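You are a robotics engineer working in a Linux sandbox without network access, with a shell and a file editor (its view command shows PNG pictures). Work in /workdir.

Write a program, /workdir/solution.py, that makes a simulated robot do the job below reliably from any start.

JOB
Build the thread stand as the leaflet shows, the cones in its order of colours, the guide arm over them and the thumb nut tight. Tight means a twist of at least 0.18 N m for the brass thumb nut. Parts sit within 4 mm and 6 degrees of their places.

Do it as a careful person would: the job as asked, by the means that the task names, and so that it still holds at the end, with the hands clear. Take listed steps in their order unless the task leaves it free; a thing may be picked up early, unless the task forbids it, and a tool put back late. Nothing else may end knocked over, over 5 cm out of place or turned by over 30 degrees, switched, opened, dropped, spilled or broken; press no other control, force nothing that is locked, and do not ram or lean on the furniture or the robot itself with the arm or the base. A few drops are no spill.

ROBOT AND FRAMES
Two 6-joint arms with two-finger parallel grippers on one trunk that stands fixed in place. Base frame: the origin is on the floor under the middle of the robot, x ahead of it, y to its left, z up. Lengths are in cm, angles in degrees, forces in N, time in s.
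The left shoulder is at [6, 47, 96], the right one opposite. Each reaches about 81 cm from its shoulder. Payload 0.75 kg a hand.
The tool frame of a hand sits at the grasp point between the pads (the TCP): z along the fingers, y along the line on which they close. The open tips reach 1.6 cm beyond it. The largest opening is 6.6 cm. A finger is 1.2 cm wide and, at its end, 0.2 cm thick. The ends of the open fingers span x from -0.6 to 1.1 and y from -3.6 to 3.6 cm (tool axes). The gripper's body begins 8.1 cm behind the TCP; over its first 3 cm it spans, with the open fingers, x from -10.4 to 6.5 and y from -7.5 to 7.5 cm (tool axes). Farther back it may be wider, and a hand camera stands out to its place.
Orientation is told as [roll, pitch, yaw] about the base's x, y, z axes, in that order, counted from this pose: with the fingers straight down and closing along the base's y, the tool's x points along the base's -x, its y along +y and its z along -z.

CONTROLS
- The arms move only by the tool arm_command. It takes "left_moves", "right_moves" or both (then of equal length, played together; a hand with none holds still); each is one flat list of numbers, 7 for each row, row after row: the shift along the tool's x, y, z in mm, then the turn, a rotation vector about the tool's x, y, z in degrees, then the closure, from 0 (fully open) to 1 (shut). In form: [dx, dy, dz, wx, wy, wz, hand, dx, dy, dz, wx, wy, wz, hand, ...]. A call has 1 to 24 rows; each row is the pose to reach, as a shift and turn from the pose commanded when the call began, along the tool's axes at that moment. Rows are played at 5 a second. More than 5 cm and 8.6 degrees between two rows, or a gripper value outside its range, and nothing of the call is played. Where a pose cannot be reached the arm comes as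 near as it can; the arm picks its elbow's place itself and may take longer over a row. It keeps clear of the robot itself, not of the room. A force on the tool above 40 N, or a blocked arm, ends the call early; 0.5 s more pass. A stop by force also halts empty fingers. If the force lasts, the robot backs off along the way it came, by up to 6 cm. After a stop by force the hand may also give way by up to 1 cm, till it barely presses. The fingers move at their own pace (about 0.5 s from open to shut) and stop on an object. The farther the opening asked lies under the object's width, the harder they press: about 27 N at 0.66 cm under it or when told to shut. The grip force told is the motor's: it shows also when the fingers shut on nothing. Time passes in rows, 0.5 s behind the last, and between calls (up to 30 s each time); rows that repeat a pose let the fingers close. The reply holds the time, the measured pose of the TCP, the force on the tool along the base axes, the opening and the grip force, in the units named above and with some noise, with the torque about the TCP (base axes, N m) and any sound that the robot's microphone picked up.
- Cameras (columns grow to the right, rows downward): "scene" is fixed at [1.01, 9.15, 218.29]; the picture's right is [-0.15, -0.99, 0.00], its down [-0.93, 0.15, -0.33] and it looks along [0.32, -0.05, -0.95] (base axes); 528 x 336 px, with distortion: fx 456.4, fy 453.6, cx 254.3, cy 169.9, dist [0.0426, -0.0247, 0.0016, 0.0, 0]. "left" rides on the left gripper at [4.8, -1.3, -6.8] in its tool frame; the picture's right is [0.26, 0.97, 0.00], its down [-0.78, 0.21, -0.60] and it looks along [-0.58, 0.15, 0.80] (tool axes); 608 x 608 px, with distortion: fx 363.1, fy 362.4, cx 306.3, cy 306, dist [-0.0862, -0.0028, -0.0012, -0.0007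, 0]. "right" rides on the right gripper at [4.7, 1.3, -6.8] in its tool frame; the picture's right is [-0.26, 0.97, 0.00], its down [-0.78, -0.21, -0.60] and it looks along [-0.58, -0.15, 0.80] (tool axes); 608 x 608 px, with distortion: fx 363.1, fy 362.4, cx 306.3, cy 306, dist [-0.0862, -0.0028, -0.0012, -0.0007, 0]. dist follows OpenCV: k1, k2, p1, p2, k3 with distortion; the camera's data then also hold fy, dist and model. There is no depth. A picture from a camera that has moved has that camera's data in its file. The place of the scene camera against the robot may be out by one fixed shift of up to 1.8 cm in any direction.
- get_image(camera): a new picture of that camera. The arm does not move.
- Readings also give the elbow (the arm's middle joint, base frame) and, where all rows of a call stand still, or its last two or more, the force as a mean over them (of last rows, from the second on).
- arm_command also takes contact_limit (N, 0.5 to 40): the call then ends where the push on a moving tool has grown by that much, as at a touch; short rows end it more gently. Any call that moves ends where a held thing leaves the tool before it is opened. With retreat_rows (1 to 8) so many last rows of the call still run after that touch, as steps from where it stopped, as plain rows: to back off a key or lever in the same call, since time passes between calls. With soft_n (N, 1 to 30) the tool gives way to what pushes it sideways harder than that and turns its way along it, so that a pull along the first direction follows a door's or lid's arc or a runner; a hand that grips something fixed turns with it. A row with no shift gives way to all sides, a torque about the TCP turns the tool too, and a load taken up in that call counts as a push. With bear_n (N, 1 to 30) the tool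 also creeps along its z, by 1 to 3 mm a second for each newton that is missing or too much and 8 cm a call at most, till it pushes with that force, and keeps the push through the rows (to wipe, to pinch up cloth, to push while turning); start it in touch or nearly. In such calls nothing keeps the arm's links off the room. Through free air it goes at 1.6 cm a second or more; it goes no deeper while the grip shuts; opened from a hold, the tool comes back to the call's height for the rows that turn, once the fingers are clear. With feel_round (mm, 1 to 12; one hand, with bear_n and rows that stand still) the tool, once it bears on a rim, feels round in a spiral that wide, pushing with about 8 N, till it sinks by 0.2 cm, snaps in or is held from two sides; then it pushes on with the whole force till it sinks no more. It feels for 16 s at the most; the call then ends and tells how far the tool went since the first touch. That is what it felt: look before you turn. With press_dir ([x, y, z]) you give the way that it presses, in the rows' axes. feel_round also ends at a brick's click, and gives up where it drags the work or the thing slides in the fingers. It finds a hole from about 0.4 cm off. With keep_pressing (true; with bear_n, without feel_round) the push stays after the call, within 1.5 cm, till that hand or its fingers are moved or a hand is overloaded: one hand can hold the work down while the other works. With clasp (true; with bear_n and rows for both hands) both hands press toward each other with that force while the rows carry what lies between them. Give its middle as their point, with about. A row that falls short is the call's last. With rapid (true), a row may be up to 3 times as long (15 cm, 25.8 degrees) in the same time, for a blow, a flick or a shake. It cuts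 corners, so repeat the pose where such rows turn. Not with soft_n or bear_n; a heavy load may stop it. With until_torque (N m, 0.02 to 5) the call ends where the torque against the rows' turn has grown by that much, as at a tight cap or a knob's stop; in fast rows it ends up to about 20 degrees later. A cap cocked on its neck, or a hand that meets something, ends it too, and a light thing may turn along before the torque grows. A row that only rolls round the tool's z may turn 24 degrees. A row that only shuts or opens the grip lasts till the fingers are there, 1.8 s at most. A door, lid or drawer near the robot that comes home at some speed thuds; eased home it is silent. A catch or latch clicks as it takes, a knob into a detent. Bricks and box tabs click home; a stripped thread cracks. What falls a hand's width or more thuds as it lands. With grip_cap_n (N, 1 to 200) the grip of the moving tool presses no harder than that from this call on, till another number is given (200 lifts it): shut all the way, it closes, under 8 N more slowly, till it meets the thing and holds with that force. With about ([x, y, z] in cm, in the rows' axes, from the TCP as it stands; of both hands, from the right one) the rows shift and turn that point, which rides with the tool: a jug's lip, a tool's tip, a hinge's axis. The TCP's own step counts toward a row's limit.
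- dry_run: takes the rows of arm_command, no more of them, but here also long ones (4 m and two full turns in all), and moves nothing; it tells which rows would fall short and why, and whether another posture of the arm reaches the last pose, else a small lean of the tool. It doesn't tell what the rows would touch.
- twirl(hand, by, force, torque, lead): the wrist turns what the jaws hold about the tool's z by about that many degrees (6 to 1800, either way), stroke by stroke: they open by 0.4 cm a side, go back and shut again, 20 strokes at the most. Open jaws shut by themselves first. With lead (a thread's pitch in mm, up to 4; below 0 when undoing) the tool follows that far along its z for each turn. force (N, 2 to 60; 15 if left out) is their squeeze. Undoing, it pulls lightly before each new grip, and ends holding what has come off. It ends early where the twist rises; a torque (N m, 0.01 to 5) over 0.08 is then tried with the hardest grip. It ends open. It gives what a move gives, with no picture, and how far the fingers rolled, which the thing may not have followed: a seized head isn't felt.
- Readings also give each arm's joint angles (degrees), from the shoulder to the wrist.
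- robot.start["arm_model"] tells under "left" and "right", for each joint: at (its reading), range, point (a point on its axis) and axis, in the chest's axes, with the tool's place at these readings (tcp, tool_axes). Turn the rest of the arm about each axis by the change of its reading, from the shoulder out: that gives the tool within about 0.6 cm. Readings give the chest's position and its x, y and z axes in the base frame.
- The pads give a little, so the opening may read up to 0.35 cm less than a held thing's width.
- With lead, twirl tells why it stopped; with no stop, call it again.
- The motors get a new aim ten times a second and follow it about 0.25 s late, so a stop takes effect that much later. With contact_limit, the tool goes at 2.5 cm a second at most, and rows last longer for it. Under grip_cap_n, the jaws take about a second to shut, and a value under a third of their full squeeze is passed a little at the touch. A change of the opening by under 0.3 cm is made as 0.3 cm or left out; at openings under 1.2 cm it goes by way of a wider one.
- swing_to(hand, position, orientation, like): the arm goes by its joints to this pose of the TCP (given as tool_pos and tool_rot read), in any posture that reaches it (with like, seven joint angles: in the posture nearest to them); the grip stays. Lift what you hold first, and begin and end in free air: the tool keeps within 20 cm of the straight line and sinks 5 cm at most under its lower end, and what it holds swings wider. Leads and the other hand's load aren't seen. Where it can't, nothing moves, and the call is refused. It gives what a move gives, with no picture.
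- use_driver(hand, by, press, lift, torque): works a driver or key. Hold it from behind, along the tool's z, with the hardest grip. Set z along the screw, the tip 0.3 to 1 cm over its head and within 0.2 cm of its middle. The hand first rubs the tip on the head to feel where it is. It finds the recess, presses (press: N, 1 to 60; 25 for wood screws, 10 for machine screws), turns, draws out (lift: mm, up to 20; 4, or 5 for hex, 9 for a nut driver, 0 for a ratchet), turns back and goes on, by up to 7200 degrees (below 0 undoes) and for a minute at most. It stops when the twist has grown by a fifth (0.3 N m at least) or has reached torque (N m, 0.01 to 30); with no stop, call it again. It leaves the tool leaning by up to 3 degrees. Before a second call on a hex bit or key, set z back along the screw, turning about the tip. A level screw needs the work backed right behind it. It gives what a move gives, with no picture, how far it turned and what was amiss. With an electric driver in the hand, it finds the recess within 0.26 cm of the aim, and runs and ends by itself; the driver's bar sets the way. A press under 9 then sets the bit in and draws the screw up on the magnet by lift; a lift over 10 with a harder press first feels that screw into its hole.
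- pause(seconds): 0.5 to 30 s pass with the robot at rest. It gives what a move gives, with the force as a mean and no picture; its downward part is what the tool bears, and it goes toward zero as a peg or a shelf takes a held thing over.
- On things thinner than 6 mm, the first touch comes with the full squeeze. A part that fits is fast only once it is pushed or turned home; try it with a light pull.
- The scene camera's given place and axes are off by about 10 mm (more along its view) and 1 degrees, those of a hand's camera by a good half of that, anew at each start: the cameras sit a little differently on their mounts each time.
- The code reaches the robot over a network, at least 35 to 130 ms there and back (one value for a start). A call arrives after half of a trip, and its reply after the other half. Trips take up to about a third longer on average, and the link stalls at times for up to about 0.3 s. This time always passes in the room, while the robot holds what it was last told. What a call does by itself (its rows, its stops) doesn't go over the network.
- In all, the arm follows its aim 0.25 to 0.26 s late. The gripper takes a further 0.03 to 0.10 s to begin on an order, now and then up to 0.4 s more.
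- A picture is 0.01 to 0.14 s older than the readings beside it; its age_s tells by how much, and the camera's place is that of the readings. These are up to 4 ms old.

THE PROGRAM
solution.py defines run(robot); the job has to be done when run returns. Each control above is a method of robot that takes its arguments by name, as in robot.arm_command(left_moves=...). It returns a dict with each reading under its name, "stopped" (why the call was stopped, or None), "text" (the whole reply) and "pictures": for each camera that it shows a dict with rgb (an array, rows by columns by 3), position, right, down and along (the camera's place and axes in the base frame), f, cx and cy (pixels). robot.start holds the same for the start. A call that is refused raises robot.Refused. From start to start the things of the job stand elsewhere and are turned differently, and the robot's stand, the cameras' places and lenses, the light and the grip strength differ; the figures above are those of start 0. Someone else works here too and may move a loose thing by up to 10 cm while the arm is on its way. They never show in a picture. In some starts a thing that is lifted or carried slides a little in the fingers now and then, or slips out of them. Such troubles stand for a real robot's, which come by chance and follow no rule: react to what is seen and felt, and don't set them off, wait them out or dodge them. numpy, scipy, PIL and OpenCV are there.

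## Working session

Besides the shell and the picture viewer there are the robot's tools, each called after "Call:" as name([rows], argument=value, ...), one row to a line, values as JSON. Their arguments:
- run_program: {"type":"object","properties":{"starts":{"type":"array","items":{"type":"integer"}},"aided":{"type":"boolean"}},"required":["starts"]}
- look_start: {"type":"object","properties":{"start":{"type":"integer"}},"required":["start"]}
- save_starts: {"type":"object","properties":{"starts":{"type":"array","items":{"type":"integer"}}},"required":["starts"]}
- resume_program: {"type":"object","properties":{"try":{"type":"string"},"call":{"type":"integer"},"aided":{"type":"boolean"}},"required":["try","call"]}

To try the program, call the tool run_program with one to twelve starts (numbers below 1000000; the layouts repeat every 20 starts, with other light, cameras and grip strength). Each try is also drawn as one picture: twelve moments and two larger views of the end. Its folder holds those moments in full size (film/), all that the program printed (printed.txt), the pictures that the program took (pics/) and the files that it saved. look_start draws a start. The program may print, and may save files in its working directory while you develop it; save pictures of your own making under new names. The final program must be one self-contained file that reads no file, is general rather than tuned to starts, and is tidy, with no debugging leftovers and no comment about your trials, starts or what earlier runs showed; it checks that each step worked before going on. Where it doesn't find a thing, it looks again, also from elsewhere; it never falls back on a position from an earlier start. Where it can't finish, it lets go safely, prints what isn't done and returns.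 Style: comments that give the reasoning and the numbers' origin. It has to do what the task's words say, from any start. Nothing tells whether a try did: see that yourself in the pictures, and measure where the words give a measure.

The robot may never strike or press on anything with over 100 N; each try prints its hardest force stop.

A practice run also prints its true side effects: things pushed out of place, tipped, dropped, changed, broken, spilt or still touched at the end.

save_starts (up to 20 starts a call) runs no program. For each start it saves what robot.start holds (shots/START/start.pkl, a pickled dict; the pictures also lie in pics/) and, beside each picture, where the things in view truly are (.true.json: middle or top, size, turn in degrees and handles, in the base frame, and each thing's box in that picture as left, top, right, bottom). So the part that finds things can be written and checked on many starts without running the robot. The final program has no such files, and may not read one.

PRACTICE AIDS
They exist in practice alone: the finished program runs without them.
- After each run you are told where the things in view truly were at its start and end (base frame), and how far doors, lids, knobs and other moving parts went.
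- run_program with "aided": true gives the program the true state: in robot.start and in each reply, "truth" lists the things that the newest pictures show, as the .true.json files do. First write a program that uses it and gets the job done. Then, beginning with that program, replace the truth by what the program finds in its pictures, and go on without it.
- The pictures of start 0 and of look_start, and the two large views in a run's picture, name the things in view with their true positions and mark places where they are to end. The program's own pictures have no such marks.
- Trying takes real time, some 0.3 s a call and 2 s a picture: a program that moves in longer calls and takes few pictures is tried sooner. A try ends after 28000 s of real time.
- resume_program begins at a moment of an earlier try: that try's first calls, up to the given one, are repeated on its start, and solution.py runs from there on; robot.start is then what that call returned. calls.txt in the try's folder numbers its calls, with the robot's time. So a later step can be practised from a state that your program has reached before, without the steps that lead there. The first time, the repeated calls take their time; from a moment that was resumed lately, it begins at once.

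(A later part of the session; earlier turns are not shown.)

```bash
cd /workdir; wc -l src/*.py solution.py; cat src/*.py | diff - solution.py && echo same; ls runs | tail -15; df -h /workdir | tail -1
```

```text
   224 src/a_geometry.py
   224 src/b_shapes.py
   220 src/c_vision.py
   197 src/d_belief.py
   426 src/e_scene.py
   204 src/f_arm.py
   178 src/g_room.py
   167 src/h_plan.py
   353 src/i_job.py
   150 src/j_nut.py
   474 src/k_build.py
  2817 solution.py
  5634 total
same
040_start203
040_start204
040_start205
040_start206
040_start207
041_start210
041_start211
041_start212
041_start213
041_start214
041_start215
041_start216
041_start217
041_start218
041_start219
/dev/vda        252G   17G   65G  21% /
```

```bash
cd /workdir; cat src/a_geometry.py src/b_shapes.py
```

```text
"""Builds the thread stand as its leaflet shows.

The arms are soft and their readings are degrees off, while the parts fit within a millimetre. So the two hand
cameras fit outline models of the parts to their pictures, and one Kalman filter learns from these fits both
where the things are and how the arms err. One hand carries a part while the other one's camera watches it meet
its seat from the side. Each step is checked in a picture; after any trouble the hands are emptied, the bench is
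seen afresh and the step begins again.

The file runs from the bottom layer up: geometry, shapes, pictures, belief, scene, arm, clearance, planning,
skills, the thumb nut, and the job.
"""
import itertools
import math

import cv2
import numpy as np
from scipy.spatial.transform import Rotation

# ---------------------------------------------------------------------------------------------
# Geometry. Lengths are in cm. A pose is a 4 x 4 matrix; a twist is [shift, turn in radians].
# ---------------------------------------------------------------------------------------------

UP = np.array([0.0, 0.0, 1.0])
FINGERS_DOWN = np.diag([-1.0, 1.0, -1.0])
DEG = math.pi / 180


def unit(v):
    v = np.asarray(v, float)
    return v / np.linalg.norm(v, axis=-1, keepdims=True)


def rot(vector):
    return cv2.Rodrigues(np.asarray(vector, float))[0]


def rotvec(R):
    return Rotation.from_matrix(R).as_rotvec()


def rz(degrees):
    return rot(UP * degrees * DEG)


def tipped(heading, lean):
    """Axes that are turned to a heading, with z leaning that way from upright (degrees)."""
    return rz(heading) @ rot([0, lean * DEG, 0])


def pose(R=None, p=(0, 0, 0)):
    T = np.eye(4)
    if R is not None:
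        T[:3, :3] = R
    T[:3, 3] = p
    return T


def inv(T):
    return pose(T[:3, :3].T, -T[:3, :3].T @ T[:3, 3])


def apply(T, points):
    return np.asarray(points, float) @ T[:3, :3].T + T[:3, 3]


def nudged(T, twist):
    return pose(rot(twist[3:]) @ T[:3, :3], T[:3, 3] + twist[:3])


def turned_about(T, point, R):
    """The pose with the axes R that leaves a point of T's frame where it is."""
    return pose(R, apply(T, point) - R @ point)


def twist_between(A, B):
    return np.r_[B[:3, 3] - A[:3, 3], rotvec(B[:3, :3] @ A[:3, :3].T)]


def raised(T, height):
    return pose(T[:3, :3], T[:3, 3] + UP * height)


def apart(A, B):
    """The level distance between two poses."""
    return np.linalg.norm(A[:2, 3] - B[:2, 3])


def carried(twists, lever):
    """The same twists (one a column), told about a point `lever` farther on."""
    return np.vstack([twists[:3] + np.cross(twists[3:].T, lever).T, twists[3:]])


def both_ways(R):
    return np.kron(np.eye(2), R)


def angle(a, b):
    return math.degrees(math.acos(np.clip(unit(a) @ unit(b), -1, 1)))


def bearing(v):
    return math.degrees(math.atan2(v[1], v[0]))


def wrapped(degrees, period=360):
    return (degrees + period / 2) % period - period / 2


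def spread(shift, turn):
    """Covariance of a twist from its standard deviations in cm and degrees."""
    return np.diag(np.r_[np.broadcast_to(shift, 3), np.broadcast_to(turn, 3) * DEG] ** 2)


def grip_axes(heading, tilt):
    """Tool axes with level jaws, the fingers `tilt` degrees from straight down toward `heading`.

    The hand camera is then under the fingers, where it sees a held part's foot and the seat below."""
    return tipped(heading, -tilt) @ FINGERS_DOWN


def to_rpy(R):
    return Rotation.from_matrix(R @ FINGERS_DOWN).as_euler("xyz", degrees=True)


def from_rpy(rpy):
    return Rotation.from_euler("xyz", rpy, degrees=True).as_matrix() @ FINGERS_DOWN


class Kinematics:
    """An arm as robot.start describes it: yaw, shoulder, elbow and a wrist of three crossing axes."""
    JOINTS = [0, 1, 3, 4, 5, 6]  # the third of the seven readings has no range

    def __init__(self, start, side):
        model = start["arm_model"][side]
        chest = pose(np.array(start["chest axes"], float).T, start["chest position"])
        self.points = apply(chest, np.array(model["point"])[self.JOINTS])
        self.axes = unit(np.array(model["axis"])[self.JOINTS] @ chest[:3, :3].T)
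        self.range = np.array(model["range"], float)[self.JOINTS]
        u, _, vt = np.linalg.svd(np.array(model["tool_axes"]).T)
        self.tool = chest @ pose(u @ vt, model["tcp"])
        self.tool, self.points, self.axes = self.chain(-np.array(model["at"], float)[self.JOINTS])
        self.shoulder = self.points[1]
        upper, fore = self.points[2] - self.points[1], self.points[4] - self.points[2]
        self.upper, self.fore = np.linalg.norm(upper), np.linalg.norm(fore)
        self.upper_lean = math.atan2(upper[0], upper[2])
        self.hand = np.linalg.norm(self.tool[:3, 3] - self.points[4])
        self.signs = np.sign(self.axes[[0, 3, 5], 2])

    def chain(self, q):
        """The tool's pose, and a point on each joint's axis with that axis."""
        R, p, points, axes = np.eye(3), np.zeros(3), np.empty((6, 3)), np.empty((6, 3))
        for j in range(6):
            points[j], axes[j] = R @ self.points[j] + p, R @ self.axes[j]
            R = R @ rot(self.axes[j] * q[j] * DEG)
            p = points[j] - R @ self.points[j]
        return pose(R, p) @ self.tool, points, axes

    def forward(self, q):
        return self.chain(q)[0]

    def jacobian(self, q):
        """The tool's twist for one degree of each joint."""
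        T, points, axes = self.chain(q)
        return np.vstack([np.cross(axes, T[:3, 3] - points).T, axes.T]) * DEG

    def inverse(self, T):
        """Joint angles with the elbow up and the forearm rolled by 90 degrees at most, or None."""
        w = T[:3, 3] - self.hand * T[:3, 2] - self.shoulder
        d = np.linalg.norm(w)
        if not 5 < d < self.upper + self.fore - 0.02:
            return None
        yaw, lean = math.atan2(w[1], w[0]), math.atan2(math.hypot(w[0], w[1]), w[2])
        shoulder = lean - math.acos((self.upper ** 2 + d * d - self.fore ** 2) / (2 * self.upper * d)) - self.upper_lean
        fore = lean + math.acos((self.fore ** 2 + d * d - self.upper ** 2) / (2 * self.fore * d))
        M = (rot(UP * yaw) @ rot([0, fore, 0])).T @ T[:3, :3] @ self.tool[:3, :3].T
        s = math.copysign(1, M[0, 2])
        wrist = (math.atan2(s * M[1, 2], s * M[0, 2]), s * math.acos(np.clip(M[2, 2], -1, 1)),
                 math.atan2(s * M[2, 1], -s * M[2, 0]))
        return np.degrees([yaw * self.signs[0], shoulder, fore - shoulder,
                           wrist[0] * self.signs[1], wrist[1], wrist[2] * self.signs[2]])

    @staticmethod
    def nearest(q, like):
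        """Of the wrist's two postures for the same pose, the one nearer to `like`."""
        flipped = np.r_[q[:3], wrapped(q[3] + 180), -q[4], wrapped(q[5] + 180)]
        return min((q, flipped), key=lambda c: np.abs(c - like).sum())

    def refined(self, q, T):
        """Joint readings are rounded to 0.1 degrees (1 mm at full reach); the tool's pose is finer."""
        weights = np.r_[[1 / 0.01] * 3, [1 / (0.03 * DEG)] * 3]
        rows = np.vstack([self.jacobian(q) * weights[:, None], np.eye(6) / 0.05])
        misses = np.r_[twist_between(self.forward(q), T) * weights, np.zeros(6)]
        return q + np.linalg.lstsq(rows, misses, rcond=None)[0]

    def levers(self, q):
        """Gravity's lever (m) about each joint, summed over the elbow, the wrist and the hand."""
        T, points, axes = self.chain(q)
        masses = np.array([points[2], points[4], points[4] + 8 * T[:3, 2]])
        arms = np.cross(masses[None] - points[:, None], -UP) @ axes[:, :, None]
        return (arms[..., 0] * (np.arange(6)[:, None] < [2, 3, 6])).sum(1) / 100


class Lens:
    def __init__(self, picture):
        self.f = np.array([picture["f"], picture.get("fy", picture["f"])], float)
        self.c = np.array([picture["cx"], picture["cy"]], float)
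        self.dist = np.array(picture.get("dist", np.zeros(5)), float)

    def project(self, points):
        z = np.maximum(points[..., 2], 1e-3)
        x, y = np.clip(points[..., 0] / z, -9, 9), np.clip(points[..., 1] / z, -9, 9)
        k1, k2, p1, p2, k3 = self.dist
        r2 = np.minimum(x * x + y * y, 2.5)  # farther out the polynomial would fold points back into view
        gain = 1 + r2 * (k1 + r2 * (k2 + r2 * k3))
        u = x * gain + 2 * p1 * x * y + p2 * (r2 + 2 * x * x)
        v = y * gain + p1 * (r2 + 2 * y * y) + 2 * p2 * x * y
        return np.stack([u, v], -1) * self.f + self.c


def camera_pose(picture):
    u, _, vt = np.linalg.svd(np.array([picture["right"], picture["down"], picture["along"]], float).T)
    return pose(u @ vt, picture["position"])


# ---------------------------------------------------------------------------------------------
# Shapes: the edges a thing shows from a viewpoint, and the volume by which it hides others
# ---------------------------------------------------------------------------------------------

CIRCLE = np.c_[np.cos(np.arange(32) * math.pi / 16), np.sin(np.arange(32) * math.pi / 16)]


def oblong(x0, x1, y0, y1):
    return np.array([[x1, y0], [x1, y1], [x0, y1], [x0, y0]], float)


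SQUARE = oblong(-1, 1, -1, 1)


def ring(outline, z):
    return np.c_[outline, np.full(len(outline), float(z))]


def rounded(corners, radius, inset=0.0):
    """A convex polygon (anticlockwise) with rounded corners, drawn in by `inset`."""
    corners, out = np.asarray(corners, float), []
    for before, corner, after in zip(np.roll(corners, 1, 0), corners, np.roll(corners, -1, 0)):
        n1, n2 = (unit([d[1], -d[0]]) for d in (corner - before, after - corner))
        centre = corner - radius * (n1 + n2) / (1 + n1 @ n2)
        out += [centre + (radius - inset) * unit(n1 + s * (n2 - n1)) for s in np.linspace(0, 1, 6)]
    return np.array(out)


class Shape:
    """Edge samples with their two faces' normals, and convex pieces for the hiding test."""

    def __init__(self, spacing=0.31, rough=0.02):
        """`spacing` is in cm between samples (3 to 14 pixels in the hand cameras); `rough` is how far an edge
        may show from where it is modelled, through rounded corners, gloss or a soft outline."""
        self.spacing, self.rough, self.pieces = spacing, rough, []
        self.points, self.steps, self.left, self.right = (np.zeros((0, 3)) for _ in range(4))
        self.crease, self.sunk = np.zeros(0, bool), np.zeros(0)

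    def loft(self, rings, creases=(), upright_creases=False, skip=()):
        """Join rings that run outward along the bottom, up the outside, inward and down the bore."""
        rings = np.array(rings, float)
        turned = np.roll(rings, -1, 1)
        normals = np.cross(turned[:-1] - rings[1:], turned[1:] - rings[:-1])
        normals /= np.linalg.norm(normals, axis=2, keepdims=True) + 1e-12
        level = np.broadcast_to(UP, (1,) + rings.shape[1:])
        normals = np.concatenate([-level, normals, level])
        heights = rings[:, :, 2].mean(1)
        for k in range(len(rings)):
            if k not in skip:
                # An edge inside a bore's mouth is in view if the spot straight above it is.
                sunk = heights[:k + 1].max() - heights[k]
                self.add_edges(rings[k], turned[k], normals[k], normals[k + 1], k in creases, sunk)
            if k and heights[k] > heights[k - 1] + 1e-3:
                self.add_edges(rings[k - 1], rings[k], np.roll(normals[k], 1, 0), normals[k], upright_creases, 0.0)
                planes, corners = np.vstack([normals[k], UP, -UP]), np.vstack(rings[k - 1:k + 1])
                self.pieces.append((planes, (corners @ planes.T).max(0), corners))
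        self.centre = (self.points.min(0) + self.points.max(0)) / 2
        self.radius = np.linalg.norm(self.points - self.centre, axis=1).max()
        return self

    def lathe(self, profile, at=(0, 0), outline=CIRCLE, **marks):
        return self.loft([ring(outline * r + at, z) for r, z in profile], **marks)

    def block(self, x0, x1, y0, y1, z0, z1, **marks):
        return self.loft([ring(oblong(x0, x1, y0, y1), z) for z in (z0, z1)], **marks)

    def add_edges(self, a, b, left, right, crease, sunk):
        count = np.ceil(np.linalg.norm(b - a, axis=1) / self.spacing).astype(int)
        i = np.repeat(np.arange(len(a)), count)
        steps = (b - a)[i] / count[i, None]
        number = np.arange(len(i)) - np.repeat(np.cumsum(count) - count, count) + 0.5
        self.points = np.vstack([self.points, a[i] + number[:, None] * steps])
        self.steps = np.vstack([self.steps, steps])
        self.left, self.right = np.vstack([self.left, left[i]]), np.vstack([self.right, right[i]])
        self.crease, self.sunk = np.r_[self.crease, np.full(len(i), crease)], np.r_[self.sunk, np.full(len(i), sunk)]

    def showing(self, eye):
        """The samples that face an eye given in the shape's frame, and which of them are outline."""
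        ray = eye - self.points
        left, right = (ray * self.left).sum(1) > 0, (ray * self.right).sum(1) > 0
        index = np.flatnonzero((left != right) | (self.crease & left))
        return index, (left != right)[index]

    def hides(self, eye, points, margin):
        """Which points lie behind the shape, grown by `margin` (all in the shape's frame)."""
        hidden, rays = np.zeros(len(points), bool), points - eye
        nearest = np.clip(rays @ (self.centre - eye) / (rays * rays).sum(1), 0, 1)[:, None] * rays + eye
        near = np.flatnonzero(np.linalg.norm(nearest - self.centre, axis=1) < self.radius + 0.2 + abs(margin))
        for planes, offsets, _ in self.pieces if len(near) else ():
            gap = offsets + margin - planes @ eye
            if margin < 0:
                gap[-2:] -= 0.9 * margin  # pieces that are stacked must not part
            rate = rays[near] @ planes.T
            t = gap / np.where(np.abs(rate) < 1e-9, 1e-9, rate)
            hidden[near] |= np.where(rate < 0, t, 0).max(1) < np.where(rate >= 0, t, 1).min(1)
        return hidden


def cylinder(radius, z0, z1, x=0.0, y=0.0):
    """A solid is the pose of its middle and its half sizes: x, y and z, and a radius that rounds it off."""
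    return pose(None, [x, y, (z0 + z1) / 2]), [0, 0, (z1 - z0) / 2, radius]


def cuboid(x0, x1, y0, y1, z0, z1, frame=np.eye(4)):
    middle = [(x0 + x1) / 2, (y0 + y1) / 2, (z0 + z1) / 2]
    return frame @ pose(None, middle), [(x1 - x0) / 2, (y1 - y0) / 2, (z1 - z0) / 2, 0]


class Kind:
    """A sort of thing: its edges, its colour class, and the solids that the hands keep clear of.

    `symmetry` is the turn about its upright axis after which it looks the same (0: any turn)."""

    def __init__(self, name, paint, symmetry, shape, solids):
        self.name, self.paint, self.symmetry, self.shape, self.solids = name, paint, symmetry, shape, solids
        self.height = shape.points[:, 2].max()

    def heights(self, place):
        return apply(place, self.shape.points)[:, 2]

    def attitude(self, place):
        """The heading and the lean of a thing, as `tipped` takes them. The guide arm tips about its bar only."""
        heading = bearing(np.cross(place[:3, 1], UP) if self.symmetry else place[:3, 2])
        return heading, math.degrees(math.atan2(place[:3, 2] @ rz(heading)[:, 0], place[2, 2]))


# The kit's sizes, measured by fitting these outlines to close pictures of the parts. Each origin is in
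# the middle of the underside, except where told.
PITCH, SOCKET_X, PLATE_TOP, BOSS_TOP, SOCKET_TOP = 9.5, 6.0, 1.0, 3.2, 5.2  # the base's holes end on its plate
RACK_FLOOR, RACK_TOP, RACK_SPINDLES, RACK_MAST = 0.6, 3.6, (7.5, 3.0, -1.5), -7.0
SPINDLE_TOP, MAST_SHOULDER, TENON_TOP, STUD_TOP, HUB_TOP = 9.5, 19.0, 20.75, 21.95, 1.8
DISH_FLOOR, DISH_TOP = 0.25, 1.6
NUT_COLLAR, THREAD = 0.5, 0.1  # the collar slips over the stud before the thread (M6) takes hold
LEAFLET_FACE = pose(rot([0, 30.2 * DEG, 0]), [0, 0, 0.5])  # x into the sheet, z up along it
LEAFLET_WIDTH, LEAFLET_LENGTH = 42.0, 30.0


def base_kind():
    """Origin under the middle boss, x toward the socket."""
    corners = [(-3.88, 13.92), (-3.88, -13.92), (4.47, -13.92), (8.27, -2.86), (8.27, 2.86), (4.47, 13.92)]
    plate = [ring(rounded(corners, 1.9, inset), z) for inset, z in ((0, 0), (0, 0.8), (0.06, 0.94), (0.2, 1))]
    shape = Shape(0.4).loft(plate)
    solids = [cuboid(-3.9, 5.5, -13.9, 13.9, 0, 1), cuboid(5.5, 8.3, -9, 9, 0, 1),
              cuboid(4.8, 7.2, -1.2, 1.2, 1, SOCKET_TOP)]
    for y in (-PITCH, 0, PITCH):
        shape.lathe([(1.4, 1), (1.2, BOSS_TOP), (0.54, BOSS_TOP), (0.43, 3.1), (0.43, 2.2)], (0, y),
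                    creases=(0, 1, 3), skip=(4,))
        solids.append(cylinder(1.35, 1, BOSS_TOP, 0, y))
    shape.lathe([(1.2, 1), (1.2, SOCKET_TOP), (0.7, SOCKET_TOP), (0.63, 5.1), (0.63, 4.2)], (SOCKET_X, 0), SQUARE,
                creases=(0, 1, 3), upright_creases=True, skip=(4,))
    return Kind("base", "slate", 360, shape, solids)


def guide_kind():
    """Origin under the hub's hole, x pointing away from the cross bar."""
    stem, bar = (-5.3, -1.2, -0.6, 0.6, 0, 1.2), (-6.7, -5.3, -10.7, 10.7, 0, 1.2)
    shape = Shape().lathe([(0.48, 0), (1.2, 0), (1.2, HUB_TOP), (0.48, HUB_TOP), (0.43, 1.7), (0.43, 0.8)],
                          outline=SQUARE, creases=(0, 1, 2, 4), upright_creases=True, skip=(5,))
    shape.block(*stem, creases=(0, 1)).block(*bar, creases=(0, 1), upright_creases=True)
    for y in (-PITCH, 0, PITCH):
        shape.lathe([(0.49, 1.2), (0.49, 1.25)], (-SOCKET_X, y), CIRCLE[::2], creases=(1,), skip=(0,))
    solids = [cuboid(-1.2, 1.2, -1.2, 1.2, 0, HUB_TOP), cuboid(*stem), cuboid(*bar)]
    return Kind("guide arm", "white", 360, shape, solids)


def leaflet_kind():
    """Origin at the middle of the lower edge; the sheet leans back along x."""
    edge = oblong(-0.03, 0.03, -LEAFLET_WIDTH / 2, LEAFLET_WIDTH / 2)
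    shape = Shape(0.8).loft([ring(edge, 0.5), ring(edge, 0.5) + LEAFLET_FACE[:3, 2] * LEAFLET_LENGTH])
    return Kind("leaflet", "white", 360, shape, [cuboid(-0.2, 0.6, -21.2, 21.2, 0, LEAFLET_LENGTH, LEAFLET_FACE),
                                                 cuboid(0, 19.3, -21, 21, 0, 0.5)])


BASE, GUIDE, LEAFLET = base_kind(), guide_kind(), leaflet_kind()
CROSS_BAR = Kind("cross bar", GUIDE.paint, 360, GUIDE.shape, GUIDE.solids[2:])
RACK = Kind("rack", "vivid", 180,
            Shape(0.4).block(-2.2, 2.2, -10, 10, 0, RACK_TOP, creases=(0, 1), upright_creases=True),
            [cuboid(-2.2, 2.2, -10, 10, 0, RACK_TOP)])
# The rods' feet are left out: polished steel mirrors what it is near, and a hole's rim is easily taken for them.
SPINDLE = Kind("spindle", None, 0,
               Shape(0.2, 0.03).lathe([(0.4, 0), (0.4, 9.4), (0.3, SPINDLE_TOP)], creases=(2,), skip=(0,)),
               [cylinder(0.4, 0, SPINDLE_TOP)])
MAST = Kind("mast", None, 90,
            Shape(0.25, 0.04).lathe([(0.6, 0), (0.6, MAST_SHOULDER), (0.39, MAST_SHOULDER), (0.39, TENON_TOP)],
                                    outline=SQUARE, creases=(1, 3), upright_creases=True, skip=(0,))
                             .lathe([(0.29, TENON_TOP), (0.29, STUD_TOP)], skip=(0,)),
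            [cuboid(-0.6, 0.6, -0.6, 0.6, 0, MAST_SHOULDER), cylinder(0.45, MAST_SHOULDER, STUD_TOP)])
DISH = Kind("dish", "white", 0,
            Shape().lathe([(0.42, 0.14), (3, 0.14), (3, 0.45), (2.85, 0.45), (2.85, 0.25), (1, 0.25), (1, 1.6),
                           (0.42, 1.6), (0.42, 0.6)], creases=(0, 2, 6, 7), skip=(3, 4, 5, 8)),
            [cylinder(3, 0, 0.35), cylinder(1, 0, 1.6)])
SLEEVE = Kind("sleeve", "black", 0,
              Shape(0.25).lathe([(0.44, 0), (1.54, 0), (1.64, 0.15), (1.37, 2.96), (1.22, 3.18), (0.44, 3.18),
                                 (0.44, 2.2)], creases=(0, 5), skip=(6,)),
              [cylinder(1.6, 0, 3.2)])
CONE = Kind("cone", "vivid", 0,
            Shape(rough=0.04).lathe([(2.05, 0), (2.05, 0.67), (2.58, 0.91), (2.8, 1.46), (2.04, 8.45), (1.75, 8.97),
                                     (1.34, 9.07), (1.29, 10), (0.99, 10), (0.99, 9)], creases=(1, 6, 7, 8), skip=(9,)),
            [cylinder(2.8, 0, 4), cylinder(2.5, 4, 6.5), cylinder(2.25, 6.5, 9), cylinder(1.3, 9, 10)])
NUT = Kind("thumb nut", "vivid", 0,
           Shape().lathe([(0.4, 0), (0.7, 0), (0.7, 0.45), (1.22, 0.45), (1.37, 0.58), (1.37, 1.18), (1.22, 1.42),
                          (0.31, 1.42), (0.31, 0.4)], creases=(0, 1, 7), skip=(8,)),
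           [cylinder(1.4, 0, 1.42)])


def finger_shape(side):
    """A finger in the tool's frame, y counted from its pad: a wedge that bulges behind its middle."""
    rings = [[(1.9, 0.6, -8.1), (1.9, 2.8, -8.1), (-1.9, 2.8, -8.1), (-1.9, 0.3, -8.1)],
             [(2.7, 0.65, -5.5), (2.5, 2.9, -5.5), (-2.7, 2.9, -5.5), (-2.7, 0.6, -5.5)],
             [(2.1, 0.6, -4), (1.97, 2.61, -4), (-2.17, 2.61, -4), (-2.17, 0.55, -4)],
             [(0.83, 0, 1.66), (0.83, 0.17, 1.66), (-0.16, 0.17, 1.63), (-0.16, 0, 1.63)]]
    rings = (np.array(rings) * [1, side, 1])[:, ::side]
    return Shape().loft(rings[2:], skip=(0,)), Shape().loft(rings)


FINGER_TIPS, FINGERS = zip(finger_shape(1), finger_shape(-1))
# The rest of the hand as blocks in the tool's frame: rail, hand camera, the block opposite it, and wrist.
HAND_BLOCKS = [(-2.8, 2.8, -7.5, 7.5, -11, -8.1), (4, 6.6, -2.9, 2.9, -9.2, -6.4), (-10.5, -3, -2.7, 2.7, -14.6, -9.4),
               (-3.2, 3.2, -3.2, 3.2, -23, -11)]
HAND = Shape(2.0)
for hand_block in HAND_BLOCKS:
    HAND.block(*hand_block)
```

```bash
cd /workdir; cat src/c_vision.py src/d_belief.py
```

```text
# ---------------------------------------------------------------------------------------------
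# Pictures: colour classes, edges, and the fit of a shape to them
# ---------------------------------------------------------------------------------------------

def above(value, limit, softness):
    return np.clip(0.5 + (value - limit) / (2 * softness), 0, 1)


def pick(image, px):
    return cv2.remap(image, px.astype(np.float32), None, cv2.INTER_LINEAR, borderMode=cv2.BORDER_CONSTANT)


class View:
    """One picture, and the maps that are drawn from it."""
    # Brightness, and red-green and yellow-blue weighted up: shadows change the first, things all three.
    CHANNELS = np.array([[0.33, 0.34, 0.33], [0.7, -0.7, 0.0], [0.45, 0.45, -0.9]], np.float32)

    def __init__(self, picture):
        self.rgb, self.lens = np.asarray(picture["rgb"], np.float32), Lens(picture)
        self.size = np.array(self.rgb.shape[1::-1])
        self.colour = cv2.GaussianBlur(self.rgb @ self.CHANNELS.T, (0, 0), 0.7)
        self.grain = 0.74 * float(np.median(np.abs(self.colour[2:, :, 0] - self.colour[:-2, :, 0])))
        self.free = np.ones(self.rgb.shape[:2], np.float32)  # 0 where the fingers are
        self.bench_colour, self.maps = np.full(3, 160, np.float32), {}

    def inside(self, px, border=4):
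        return ((px > border) & (px < self.size - 1 - border)).all(-1)

    def balanced(self):
        """Log colour against the bench's grey, which takes out exposure and colour cast."""
        if "balanced" not in self.maps:
            self.maps["balanced"] = np.log((cv2.GaussianBlur(self.rgb, (0, 0), 1.0) + 6) / (self.bench_colour + 6))
        return self.maps["balanced"]

    def paint(self, name):
        """How surely each pixel is of a colour class; the limits lie halfway between bench and part."""
        if name not in self.maps:
            tone = self.balanced()
            light, chroma, blue = tone.max(2), tone.max(2) - tone.min(2), tone[..., 2] - tone[..., 0]
            self.maps[name] = {
                "black": lambda: above(-light, 0.65, 0.15) * above(-chroma, -0.4, 0.1),
                "white": lambda: above(light, 0.12, 0.06) * above(-chroma, -0.25, 0.08),
                "slate": lambda: above(blue, 0.11, 0.04) * above(-chroma, -0.55, 0.1) * above(light, -1.0, 0.15),
                "vivid": lambda: above(chroma, 0.42, 0.12) * above(light, -1.1, 0.15),
            }[name]()
        return self.maps[name]

    def field(self, paint, level):
        """For the coarse search, at 1 / 2 ** level of the size: the colour class's slope (1 across a clean
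        border) and the direction of edges as a doubled angle (of length 1 on a clean edge)."""
        if (paint, level) not in self.maps:
            def shrunk(image, scale):
                return cv2.resize(image, None, fx=1 / scale, fy=1 / scale, interpolation=cv2.INTER_AREA)

            def slopes(image):
                return cv2.Sobel(image, -1, 1, 0) / 8, cv2.Sobel(image, -1, 0, 1) / 8

            fine = 2 ** max(level - 1, 0)
            gx, gy = slopes(shrunk(self.colour, fine))
            xx, xy, yy = (gx * gx).sum(2), (gx * gy).sum(2), (gy * gy).sum(2)
            floor = 2 * self.grain / fine + 0.025 * shrunk(self.colour[..., 0], fine) + 0.5
            lines = shrunk(np.dstack([xx - yy, 2 * xy]) / (xx + yy + floor ** 2)[..., None], 2 ** level / fine)
            borders = np.dstack(slopes(shrunk(self.paint(paint), 2 ** level))) if paint else np.zeros_like(lines)
            # The ends of the rods, which have no colour class, are best seen in front of the fingers.
            free = cv2.erode(shrunk(self.free, 2 ** level), np.ones((3, 3)))[..., None] if paint else 1
            self.maps[paint, level] = cv2.GaussianBlur(np.dstack([3.5 * borders, 1.3 * lines]) * free, (0, 0), 1.1)
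        return self.maps[paint, level]

    def steps_across(self, px, normal, reach):
        """Sub-pixel offsets of the colour steps along each normal, and their strengths (0 to 1)."""
        line = px[:, None] + normal[:, None] * np.arange(-reach - 2, reach + 3)[None, :, None]
        along = np.c_[-normal[:, 1], normal[:, 0]][:, None]
        strips = [cv2.remap(self.colour, (line + along * u).astype(np.float32), None, cv2.INTER_LINEAR,
                            borderMode=cv2.BORDER_REPLICATE) for u in (-1.5, 0, 1.5)]
        mean = sum(strips) / 3
        slope = np.linalg.norm(mean[:, 2:] - mean[:, :-2], axis=2) / 2
        # A step counts for less if it is lost in the grain or crosses the predicted edge.
        crossing = np.linalg.norm(strips[2] - strips[0], axis=2)[:, 1:-1] / 3
        floor = 1.5 * self.grain + 0.012 * mean[:, 1:-1, 0] + 0.3
        strength = slope ** 2 / (slope ** 2 + (2 * crossing) ** 2 + (2 * floor) ** 2)
        left, mid, right = slope[:, :-2], slope[:, 1:-1], slope[:, 2:]
        peak = (mid > left) & (mid >= right)
        shift = np.where(peak, 0.5 * (left - right) / np.minimum(left - 2 * mid + right, -1e-6), 0)
        # Of two steps close together the steeper one is more likely the thing's own edge.
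        rank = np.sqrt(mid / (cv2.dilate(mid, np.ones((1, 9), np.uint8)) + 1e-6))
        return np.arange(-reach, reach + 1) + shift, np.where(peak, strength[:, 1:-1] * rank, 0)


def hidden_by(screens, eye, points):
    """Which points the screens, each (shape, pose, margin), hide from the eye."""
    hidden = np.zeros(len(points), bool)
    for shape, place, margin in screens if len(points) else ():
        back = inv(place)
        hidden |= shape.hides(apply(back, eye), apply(back, points), margin)
    return hidden


class Edges:
    """The edge samples of one placed shape that a camera can see."""

    def __init__(self, view, camera, shape, place, screens):
        self.view, self.camera = view, camera
        to_camera, eye = inv(camera) @ place, apply(inv(place), camera[:3, 3])
        index, outline = shape.showing(eye)
        mouths = shape.points + shape.sunk[:, None] * UP
        keep = ~shape.hides(eye, mouths[index], -0.03)
        index, outline = index[keep], outline[keep]
        local = apply(to_camera, shape.points[index])
        keep = (local[:, 2] > 1) & view.inside(view.lens.project(local))
        keep[keep] = ~hidden_by(screens, camera[:3, 3], apply(place, mouths[index[keep]]))
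        self.share = keep.sum() / max(len(keep), 1)
        self.index, outline = index[keep], outline[keep]
        self.points = shape.points[self.index]
        self.px = view.lens.project(local[keep])
        step = view.lens.project(apply(to_camera, self.points + shape.steps[self.index])) - self.px
        length = np.linalg.norm(step, axis=1) + 1e-9
        self.normal = np.c_[step[:, 1], -step[:, 0]] / length[:, None]
        self.weight = np.minimum(length / 8, 1.0)  # samples nearer than 8 pixels share their errors
        # Normals point outward: away from the face that is turned to the eye.
        left, right = shape.left[self.index], shape.right[self.index]
        rays = unit(eye - self.points + 1e-9)
        outward = left * np.abs((right * rays).sum(1))[:, None] + right * np.abs((left * rays).sum(1))[:, None]
        out = view.lens.project(apply(to_camera, self.points + 0.02 * unit(outward + 1e-9))) - self.px
        self.normal *= np.where((out * self.normal).sum(1) < 0, -1, 1)[:, None]
        # The rim is the part of the outline with no more of the shape itself behind it.
        beyond = eye + 3 * (self.points + 0.12 * unit(outward + 1e-9) - eye)
        self.rim = outline & ~shape.hides(eye, beyond, 0.0)
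        # Errors that samples share, however many there are: blur shifts or fattens the outline by some 0.4
        # pixels, the thing may be a little fatter than its model, and each 2.5 cm of edge has an error of its own.
        self.rough = shape.rough * view.lens.f[0] / local[keep, 2]
        sides = np.round(np.arctan2(*self.normal.T) / (math.pi / 2)) % 4
        patch = np.unique(np.floor(self.points / 2.5 + 0.3) @ [4, 400, 40000] + sides, return_inverse=True)[1]
        self.shared = np.c_[0.4 * self.normal, 0.4 * self.rim, 0.5 * self.rough * outline,
                            np.eye(patch.max(initial=-1) + 1)[patch] * np.hypot(0.25, self.rough)[:, None]]

    def motion(self, place):
        """Each sample's pixel, and how a twist of the shape moves it (samples x 2 x 6)."""
        world = apply(place, self.points)
        local = apply(inv(self.camera), world)
        px = self.view.lens.project(local)
        slope = np.stack([self.view.lens.project(local + 0.01 * axis) - px for axis in self.camera[:3, :3]], 2) / 0.01
        return px, np.concatenate([slope, np.cross((world - place[:3, 3])[:, None], slope)], 2)

    def search(self, paint, place, root, rng):
        """The twist, within the doubt `root` @ normal noise, that lays the samples best on the picture.

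        A swarm of guesses is scored on ever sharper maps; the best of each round breed the next."""
        chosen = rng.choice(len(self.px), min(len(self.px), 160), False, self.weight / self.weight.sum())
        px, slope = (a[chosen] for a in self.motion(place))
        slope = (slope @ root).reshape(-1, 6)
        stiffness = slope.T @ slope / len(px)  # squared pixels for each unit of doubt
        nx, ny = self.normal[chosen].T
        rim = self.rim[chosen]
        pattern = np.c_[-nx * rim, -ny * rim, nx * nx - ny * ny, 2 * nx * ny].astype(np.float32)
        top = int(np.clip(round(math.log2(math.sqrt(np.trace(stiffness)) / 4 + 1e-9)), 0, 3))
        swarm = 1.3 * rng.standard_normal((2500, 6))
        for level, width in [(top, 2.0)] + [(k, 1.2) for k in range(top, -1, -1)] + [(0, 0.6)]:
            spots = (px + (swarm @ slope.T).reshape(len(swarm), -1, 2) + 0.5) / 2 ** level - 0.5
            score = pick(self.view.field(paint, level), spots).reshape(len(swarm), -1) @ pattern.ravel() / len(px)
            best = swarm[np.argsort(0.008 * (swarm ** 2).sum(1) - score)[:30]]
            step = np.linalg.cholesky(np.linalg.inv(4 * np.eye(6) + stiffness / (width * 2 ** level) ** 2))
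            swarm = np.vstack([best, np.repeat(best, 30, 0) + rng.standard_normal((900, 6)) @ step.T])
        return root @ swarm[0]

    def match(self, place, steps, width):
        """Information and pull on the shape's twist from the colour steps within `width` pixels."""
        px, slope = self.motion(place)
        miss = steps[0] - ((px - self.px) * self.normal).sum(1)[:, None]
        share = steps[1] * np.exp(-0.5 * miss ** 2 / (width ** 2 + 0.5 * self.rough[:, None] ** 2))
        total = share.sum(1)
        self.support = total / (total + 0.25)
        rows = np.c_[(slope * self.normal[..., None]).sum(1), self.shared]
        weighted = rows.T * self.weight * self.support / max(0.8 * width, 1.0) ** 2
        H, pull = weighted @ rows, weighted @ ((share * miss).sum(1) / (total + 1e-9))
        gain = H[:6, 6:] @ np.linalg.inv(H[6:, 6:] + np.eye(len(H) - 6))
        return H[:6, :6] - gain @ H[6:, :6], pull[:6] - gain @ pull[6:]


class Fit:
    """Where a picture shows a shape that is expected at `place`, with the covariance `doubt`.

    From 0 to 1: `share` of its edges is in view, `support` of those lies on edges of the picture, and `contrast`
    of its rim parts its colour class from another. `samples` counts the independent ones in view, `blur` is the
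    doubt in pixels, and `surprise` how many standard deviations from the expected place the shape was found."""
    LEAST = 5  # independent samples, 40 pixels of edge; with fewer the shape counts as out of view

    def __init__(self, view, camera, shape, paint, place, doubt, screens, rng):
        self.in_view, self.place = False, place
        self.support = self.contrast = self.share = self.samples = self.blur = self.surprise = 0.0
        values, vectors = np.linalg.eigh(doubt)
        root = vectors * np.sqrt(np.maximum(values, 0))
        expected, edges = place, Edges(view, camera, shape, place, screens)
        if edges.weight.sum() < self.LEAST:
            return
        self.in_view, self.share = True, edges.share
        self.blur = math.sqrt(((edges.motion(place)[1] @ root) ** 2).sum() / len(edges.px))
        for scale in [1.0] * (self.blur > 2) + [5 / self.blur] * (self.blur > 15):
            place = nudged(place, edges.search(paint, place, root * scale, rng))
            edges = Edges(view, camera, shape, place, screens)
            if edges.weight.sum() < self.LEAST:
                return
        steps = view.steps_across(edges.px, edges.normal, 8)
        for width in (2.5, 2.5, 1.8, 1.8, 1.2, 1.2, 1.2):
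            H, pull = edges.match(place, steps, width)
            so_far = twist_between(expected, place)
            doubts = np.linalg.solve(np.eye(6) + root.T @ H @ root, root.T @ (pull + H @ so_far))
            place = nudged(expected, root @ doubts)
        self.information, self.pull = edges.match(place, steps, 1.2)
        self.place, self.edges, self.surprise, self.share = place, edges, np.linalg.norm(doubts), edges.share
        self.support, self.samples = np.average(edges.support, weights=edges.weight), edges.weight.sum()
        if paint and edges.rim.any():
            px, normal = edges.motion(place)[0][edges.rim], edges.normal[edges.rim]
            inner, outer = (pick(view.paint(paint), (px + s * normal)[None])[0] for s in (-3, 3))
            self.contrast = np.average(inner - outer, weights=edges.weight[edges.rim])

    def evidence(self, chance=0.25):
        """How many samples lie on edges beyond chance. Grain and clutter alone give a support of 0.25."""
        return self.samples * (self.support - chance)


# ---------------------------------------------------------------------------------------------
# Belief: one Kalman filter over the arms' errors and the poses of all things.
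# Its frame is the robot's base frame, lowered so that the bench's top is z = 0.
# ---------------------------------------------------------------------------------------------

BENCH_HEIGHT, BENCH_HEIGHT_DOUBT = 74.0, 2.0  # a desk's height; the first picture of the base measures it


class Belief:
    def __init__(self):
        self.cov, self.owners = np.zeros((0, 0)), []

    def enrol(self, owner, size):
        owner.slot = slice(len(self.cov), len(self.cov) + size)
        self.cov = np.pad(self.cov, (0, size))
        self.owners.append(owner)

    def drop_last(self):
        kept = self.owners.pop().slot.start
        self.cov = self.cov[:kept, :kept].copy()

    def renew(self, slot, cov, link=None):
        """Give a slot a new value: `link` @ state plus noise of covariance `cov`."""
        link = np.zeros((len(cov), len(self.cov))) if link is None else link
        across = link @ self.cov
        self.cov[slot, :], self.cov[:, slot] = across, across.T
        self.cov[slot, slot] = across @ link.T + cov

    def blank(self):
        return np.zeros((6, len(self.cov)))

    def absorb(self, relation, seen, information, pull):
        """Take in that a shape was `seen` at a pose; `relation` tells the expected pose and its slope."""
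        done = np.zeros(len(self.cov))
        for _ in range(3):  # the first errors are degrees large, so the step is taken anew from where it led
            expected, slope = relation()
            across = self.cov @ slope.T
            gain = across @ np.linalg.inv(np.eye(6) + information @ slope @ across)
            step = gain @ (pull + information @ (twist_between(expected, seen) + slope @ done)) - done
            for owner in self.owners:
                owner.nudge(step[owner.slot])
            done += step
        self.cov -= gain @ information @ across.T
        self.cov = (self.cov + self.cov.T) / 2


def held_against(frame, reference):
    """A relation for Belief.absorb: a frame's pose, told as if the reference stayed where it is now."""
    was = reference()[0]

    def relation():
        (place, slope), (now, reference_slope) = frame(), reference()
        return was @ inv(now) @ place, slope - carried(reference_slope, place[:3, 3] - now[:3, 3])

    return relation


class Thing:
    """Something on the bench or in a hand; `place` is then its pose in that hand's frame."""

    def __init__(self, belief, kind, place, doubt, link=None):
        self.belief, self.kind, self.place = belief, kind, place
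        self.holder, self.seat, self.hue = None, None, np.zeros(3)
        self.sightings, self.misses = 0, 0
        self.unsure = 0  # after a fall: how many close views have yet to agree on the way it lies
        self.ray = None  # the direction of the last of those views
        belief.enrol(self, 6)
        belief.renew(self.slot, doubt, None if link is None else np.pad(link, ((0, 0), (0, 6))))

    def nudge(self, twist):
        self.place = nudged(self.place, twist)

    @property
    def world(self):
        return self.holder.tool @ self.place if self.holder else self.place

    @property
    def middle(self):
        return apply(self.world, self.kind.shape.centre)

    @property
    def lean(self):
        return angle(self.world[:3, 2], UP)

    def frame(self, offset=np.eye(4)):
        """The pose of a frame fixed to the thing, and how the filter's state moves it."""
        if self.holder:
            tool, slope = self.holder.frame()
            slope = carried(slope, tool[:3, :3] @ self.place[:3, 3])
        else:
            tool, slope = np.eye(4), self.belief.blank()
        slope[:, self.slot] = both_ways(tool[:3, :3])
        world = tool @ self.place
        return world @ offset, carried(slope, world[:3, :3] @ offset[:3, 3])

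    def loosen(self, doubt):
        self.belief.cov[self.slot, self.slot] += doubt

    def move_to(self, place, link, doubt):
        """Give the thing a new place, which shares the errors that `link` tells of."""
        self.place, self.holder, self.misses = place, None, 0
        self.belief.renew(self.slot, doubt, link)


class ArmModel:
    """Where a hand and its camera truly are, given what the motors read.

    The errors are joint zeros (degrees), the shift and lean of the arm's mount, a remainder that changes
    as the arm moves on, and the camera's seat. Their sizes follow the robot's data sheet."""
    ZEROS, MOUNT, REST, SEAT = slice(0, 6), slice(6, 12), slice(12, 18), slice(18, 24)
    REMAINDER = spread(0.05, 0.1)

    def __init__(self, belief, start, side):
        self.belief, self.side, self.kin = belief, side, Kinematics(start, side)
        self.errors, self.seatings = np.zeros(24), 0
        self.errors[8] = -BENCH_HEIGHT
        belief.enrol(self, 24)
        cov = np.zeros((24, 24))
        cov[self.ZEROS, self.ZEROS] = np.diag(np.array([0.9, 0.9, 0.9, 2.7, 2.7, 2.7]) ** 2)
        cov[self.MOUNT, self.MOUNT] = spread(0.4, [0.35, 0.35, 0])
        cov[self.REST, self.REST] = self.REMAINDER
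        cov[self.SEAT, self.SEAT] = spread([0.35, 0.35, 0.85], 0.35)
        belief.renew(self.slot, cov)
        self.q = np.array(start[side + "_joint angles"])[Kinematics.JOINTS]
        self.take_readings(start)
        self.pairs = [(self.reading, camera_pose(start["pictures"][side]))]  # a reading and its picture's place
        self.seat = inv(self.reading) @ self.pairs[0][1]

    def nudge(self, step):
        self.errors += step

    def take_readings(self, reply):
        self.width = reply[self.side + "_width"]
        self.reading = pose(from_rpy(reply[self.side + "_tool_rot"]), reply[self.side + "_tool_pos"])
        self.read_at(self.reading, np.array(reply[self.side + "_joint angles"])[Kinematics.JOINTS])

    def read_picture(self, picture):
        """The joints creep after a move, so the reading is renewed from the camera's place in a picture. That place
        is the tool's reading moved by one offset in the tool's frame and a small one in the base frame."""
        self.pairs.append((self.reading, camera_pose(picture)))
        slopes = np.vstack([np.c_[tool[:3, :3], np.eye(3)] for tool, _ in self.pairs] + [0.1 * np.eye(6)[3:]])
        gaps = np.concatenate([(camera - tool)[:3, 3] for tool, camera in self.pairs] + [np.zeros(3)])
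        on_tool, on_base = np.split(np.linalg.lstsq(slopes, gaps, rcond=None)[0], 2)
        self.read_at(pose(None, -on_base) @ camera_pose(picture) @ inv(pose(self.seat[:3, :3], on_tool)), self.q)

    def read_at(self, reading, q):
        q = self.kin.refined(q, reading)
        # What the model leaves unexplained stays much the same nearby, and is new some 25 degrees on.
        kept = math.exp(-np.linalg.norm(q - self.q) / 25)
        rest = np.arange(self.slot.start, self.slot.stop)[self.REST]
        link = self.belief.blank()
        link[:, rest] = kept * np.eye(6)
        self.belief.renew(slice(rest[0], rest[-1] + 1), (1 - kept ** 2) * self.REMAINDER, link)
        self.errors[self.REST] *= kept
        zeros = np.arange(self.slot.start, self.slot.stop)[self.ZEROS]
        self.belief.cov[zeros, zeros] += (1 - kept) * 0.03 ** 2
        self.q = q

    def mount(self):
        about = pose(None, self.kin.shoulder)
        return nudged(about, self.errors[self.MOUNT]) @ inv(about)

    def true_pose(self, q):
        return nudged(self.mount() @ self.kin.forward(q + self.errors[self.ZEROS]), self.errors[self.REST])

    def joints_for(self, T, like=None):
        """The readings at which the tool is truly at T, or None if that is out of reach."""
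        q = self.kin.inverse(inv(self.mount()) @ nudged(T, -self.errors[self.REST]))
        if q is None:
            return None
        return (q if like is None else self.kin.nearest(q, like)) - self.errors[self.ZEROS]

    @property
    def tool(self):
        return self.true_pose(self.q)

    def frame(self):
        tool, slope = self.tool, self.belief.blank()
        slope[:, self.slot][:, self.ZEROS] = self.kin.jacobian(self.q + self.errors[self.ZEROS])
        slope[:, self.slot][:, self.MOUNT] = carried(np.eye(6), tool[:3, 3] - apply(self.mount(), self.kin.shoulder))
        slope[:, self.slot][:, self.REST] = np.eye(6)
        return tool, slope

    def camera_seat(self):
        return self.seat @ nudged(np.eye(4), self.errors[self.SEAT])

    def camera_frame(self):
        tool, slope = self.frame()
        camera = tool @ self.camera_seat()
        slope = carried(slope, camera[:3, 3] - tool[:3, 3])
        slope[:, self.slot][:, self.SEAT] = both_ways(camera[:3, :3])
        return camera, slope

    def fingers(self, tool):
        return [(shape, tool @ pose(None, [0, side * self.width / 2, 0])) for shape, side in zip(FINGERS, (1, -1))]
```

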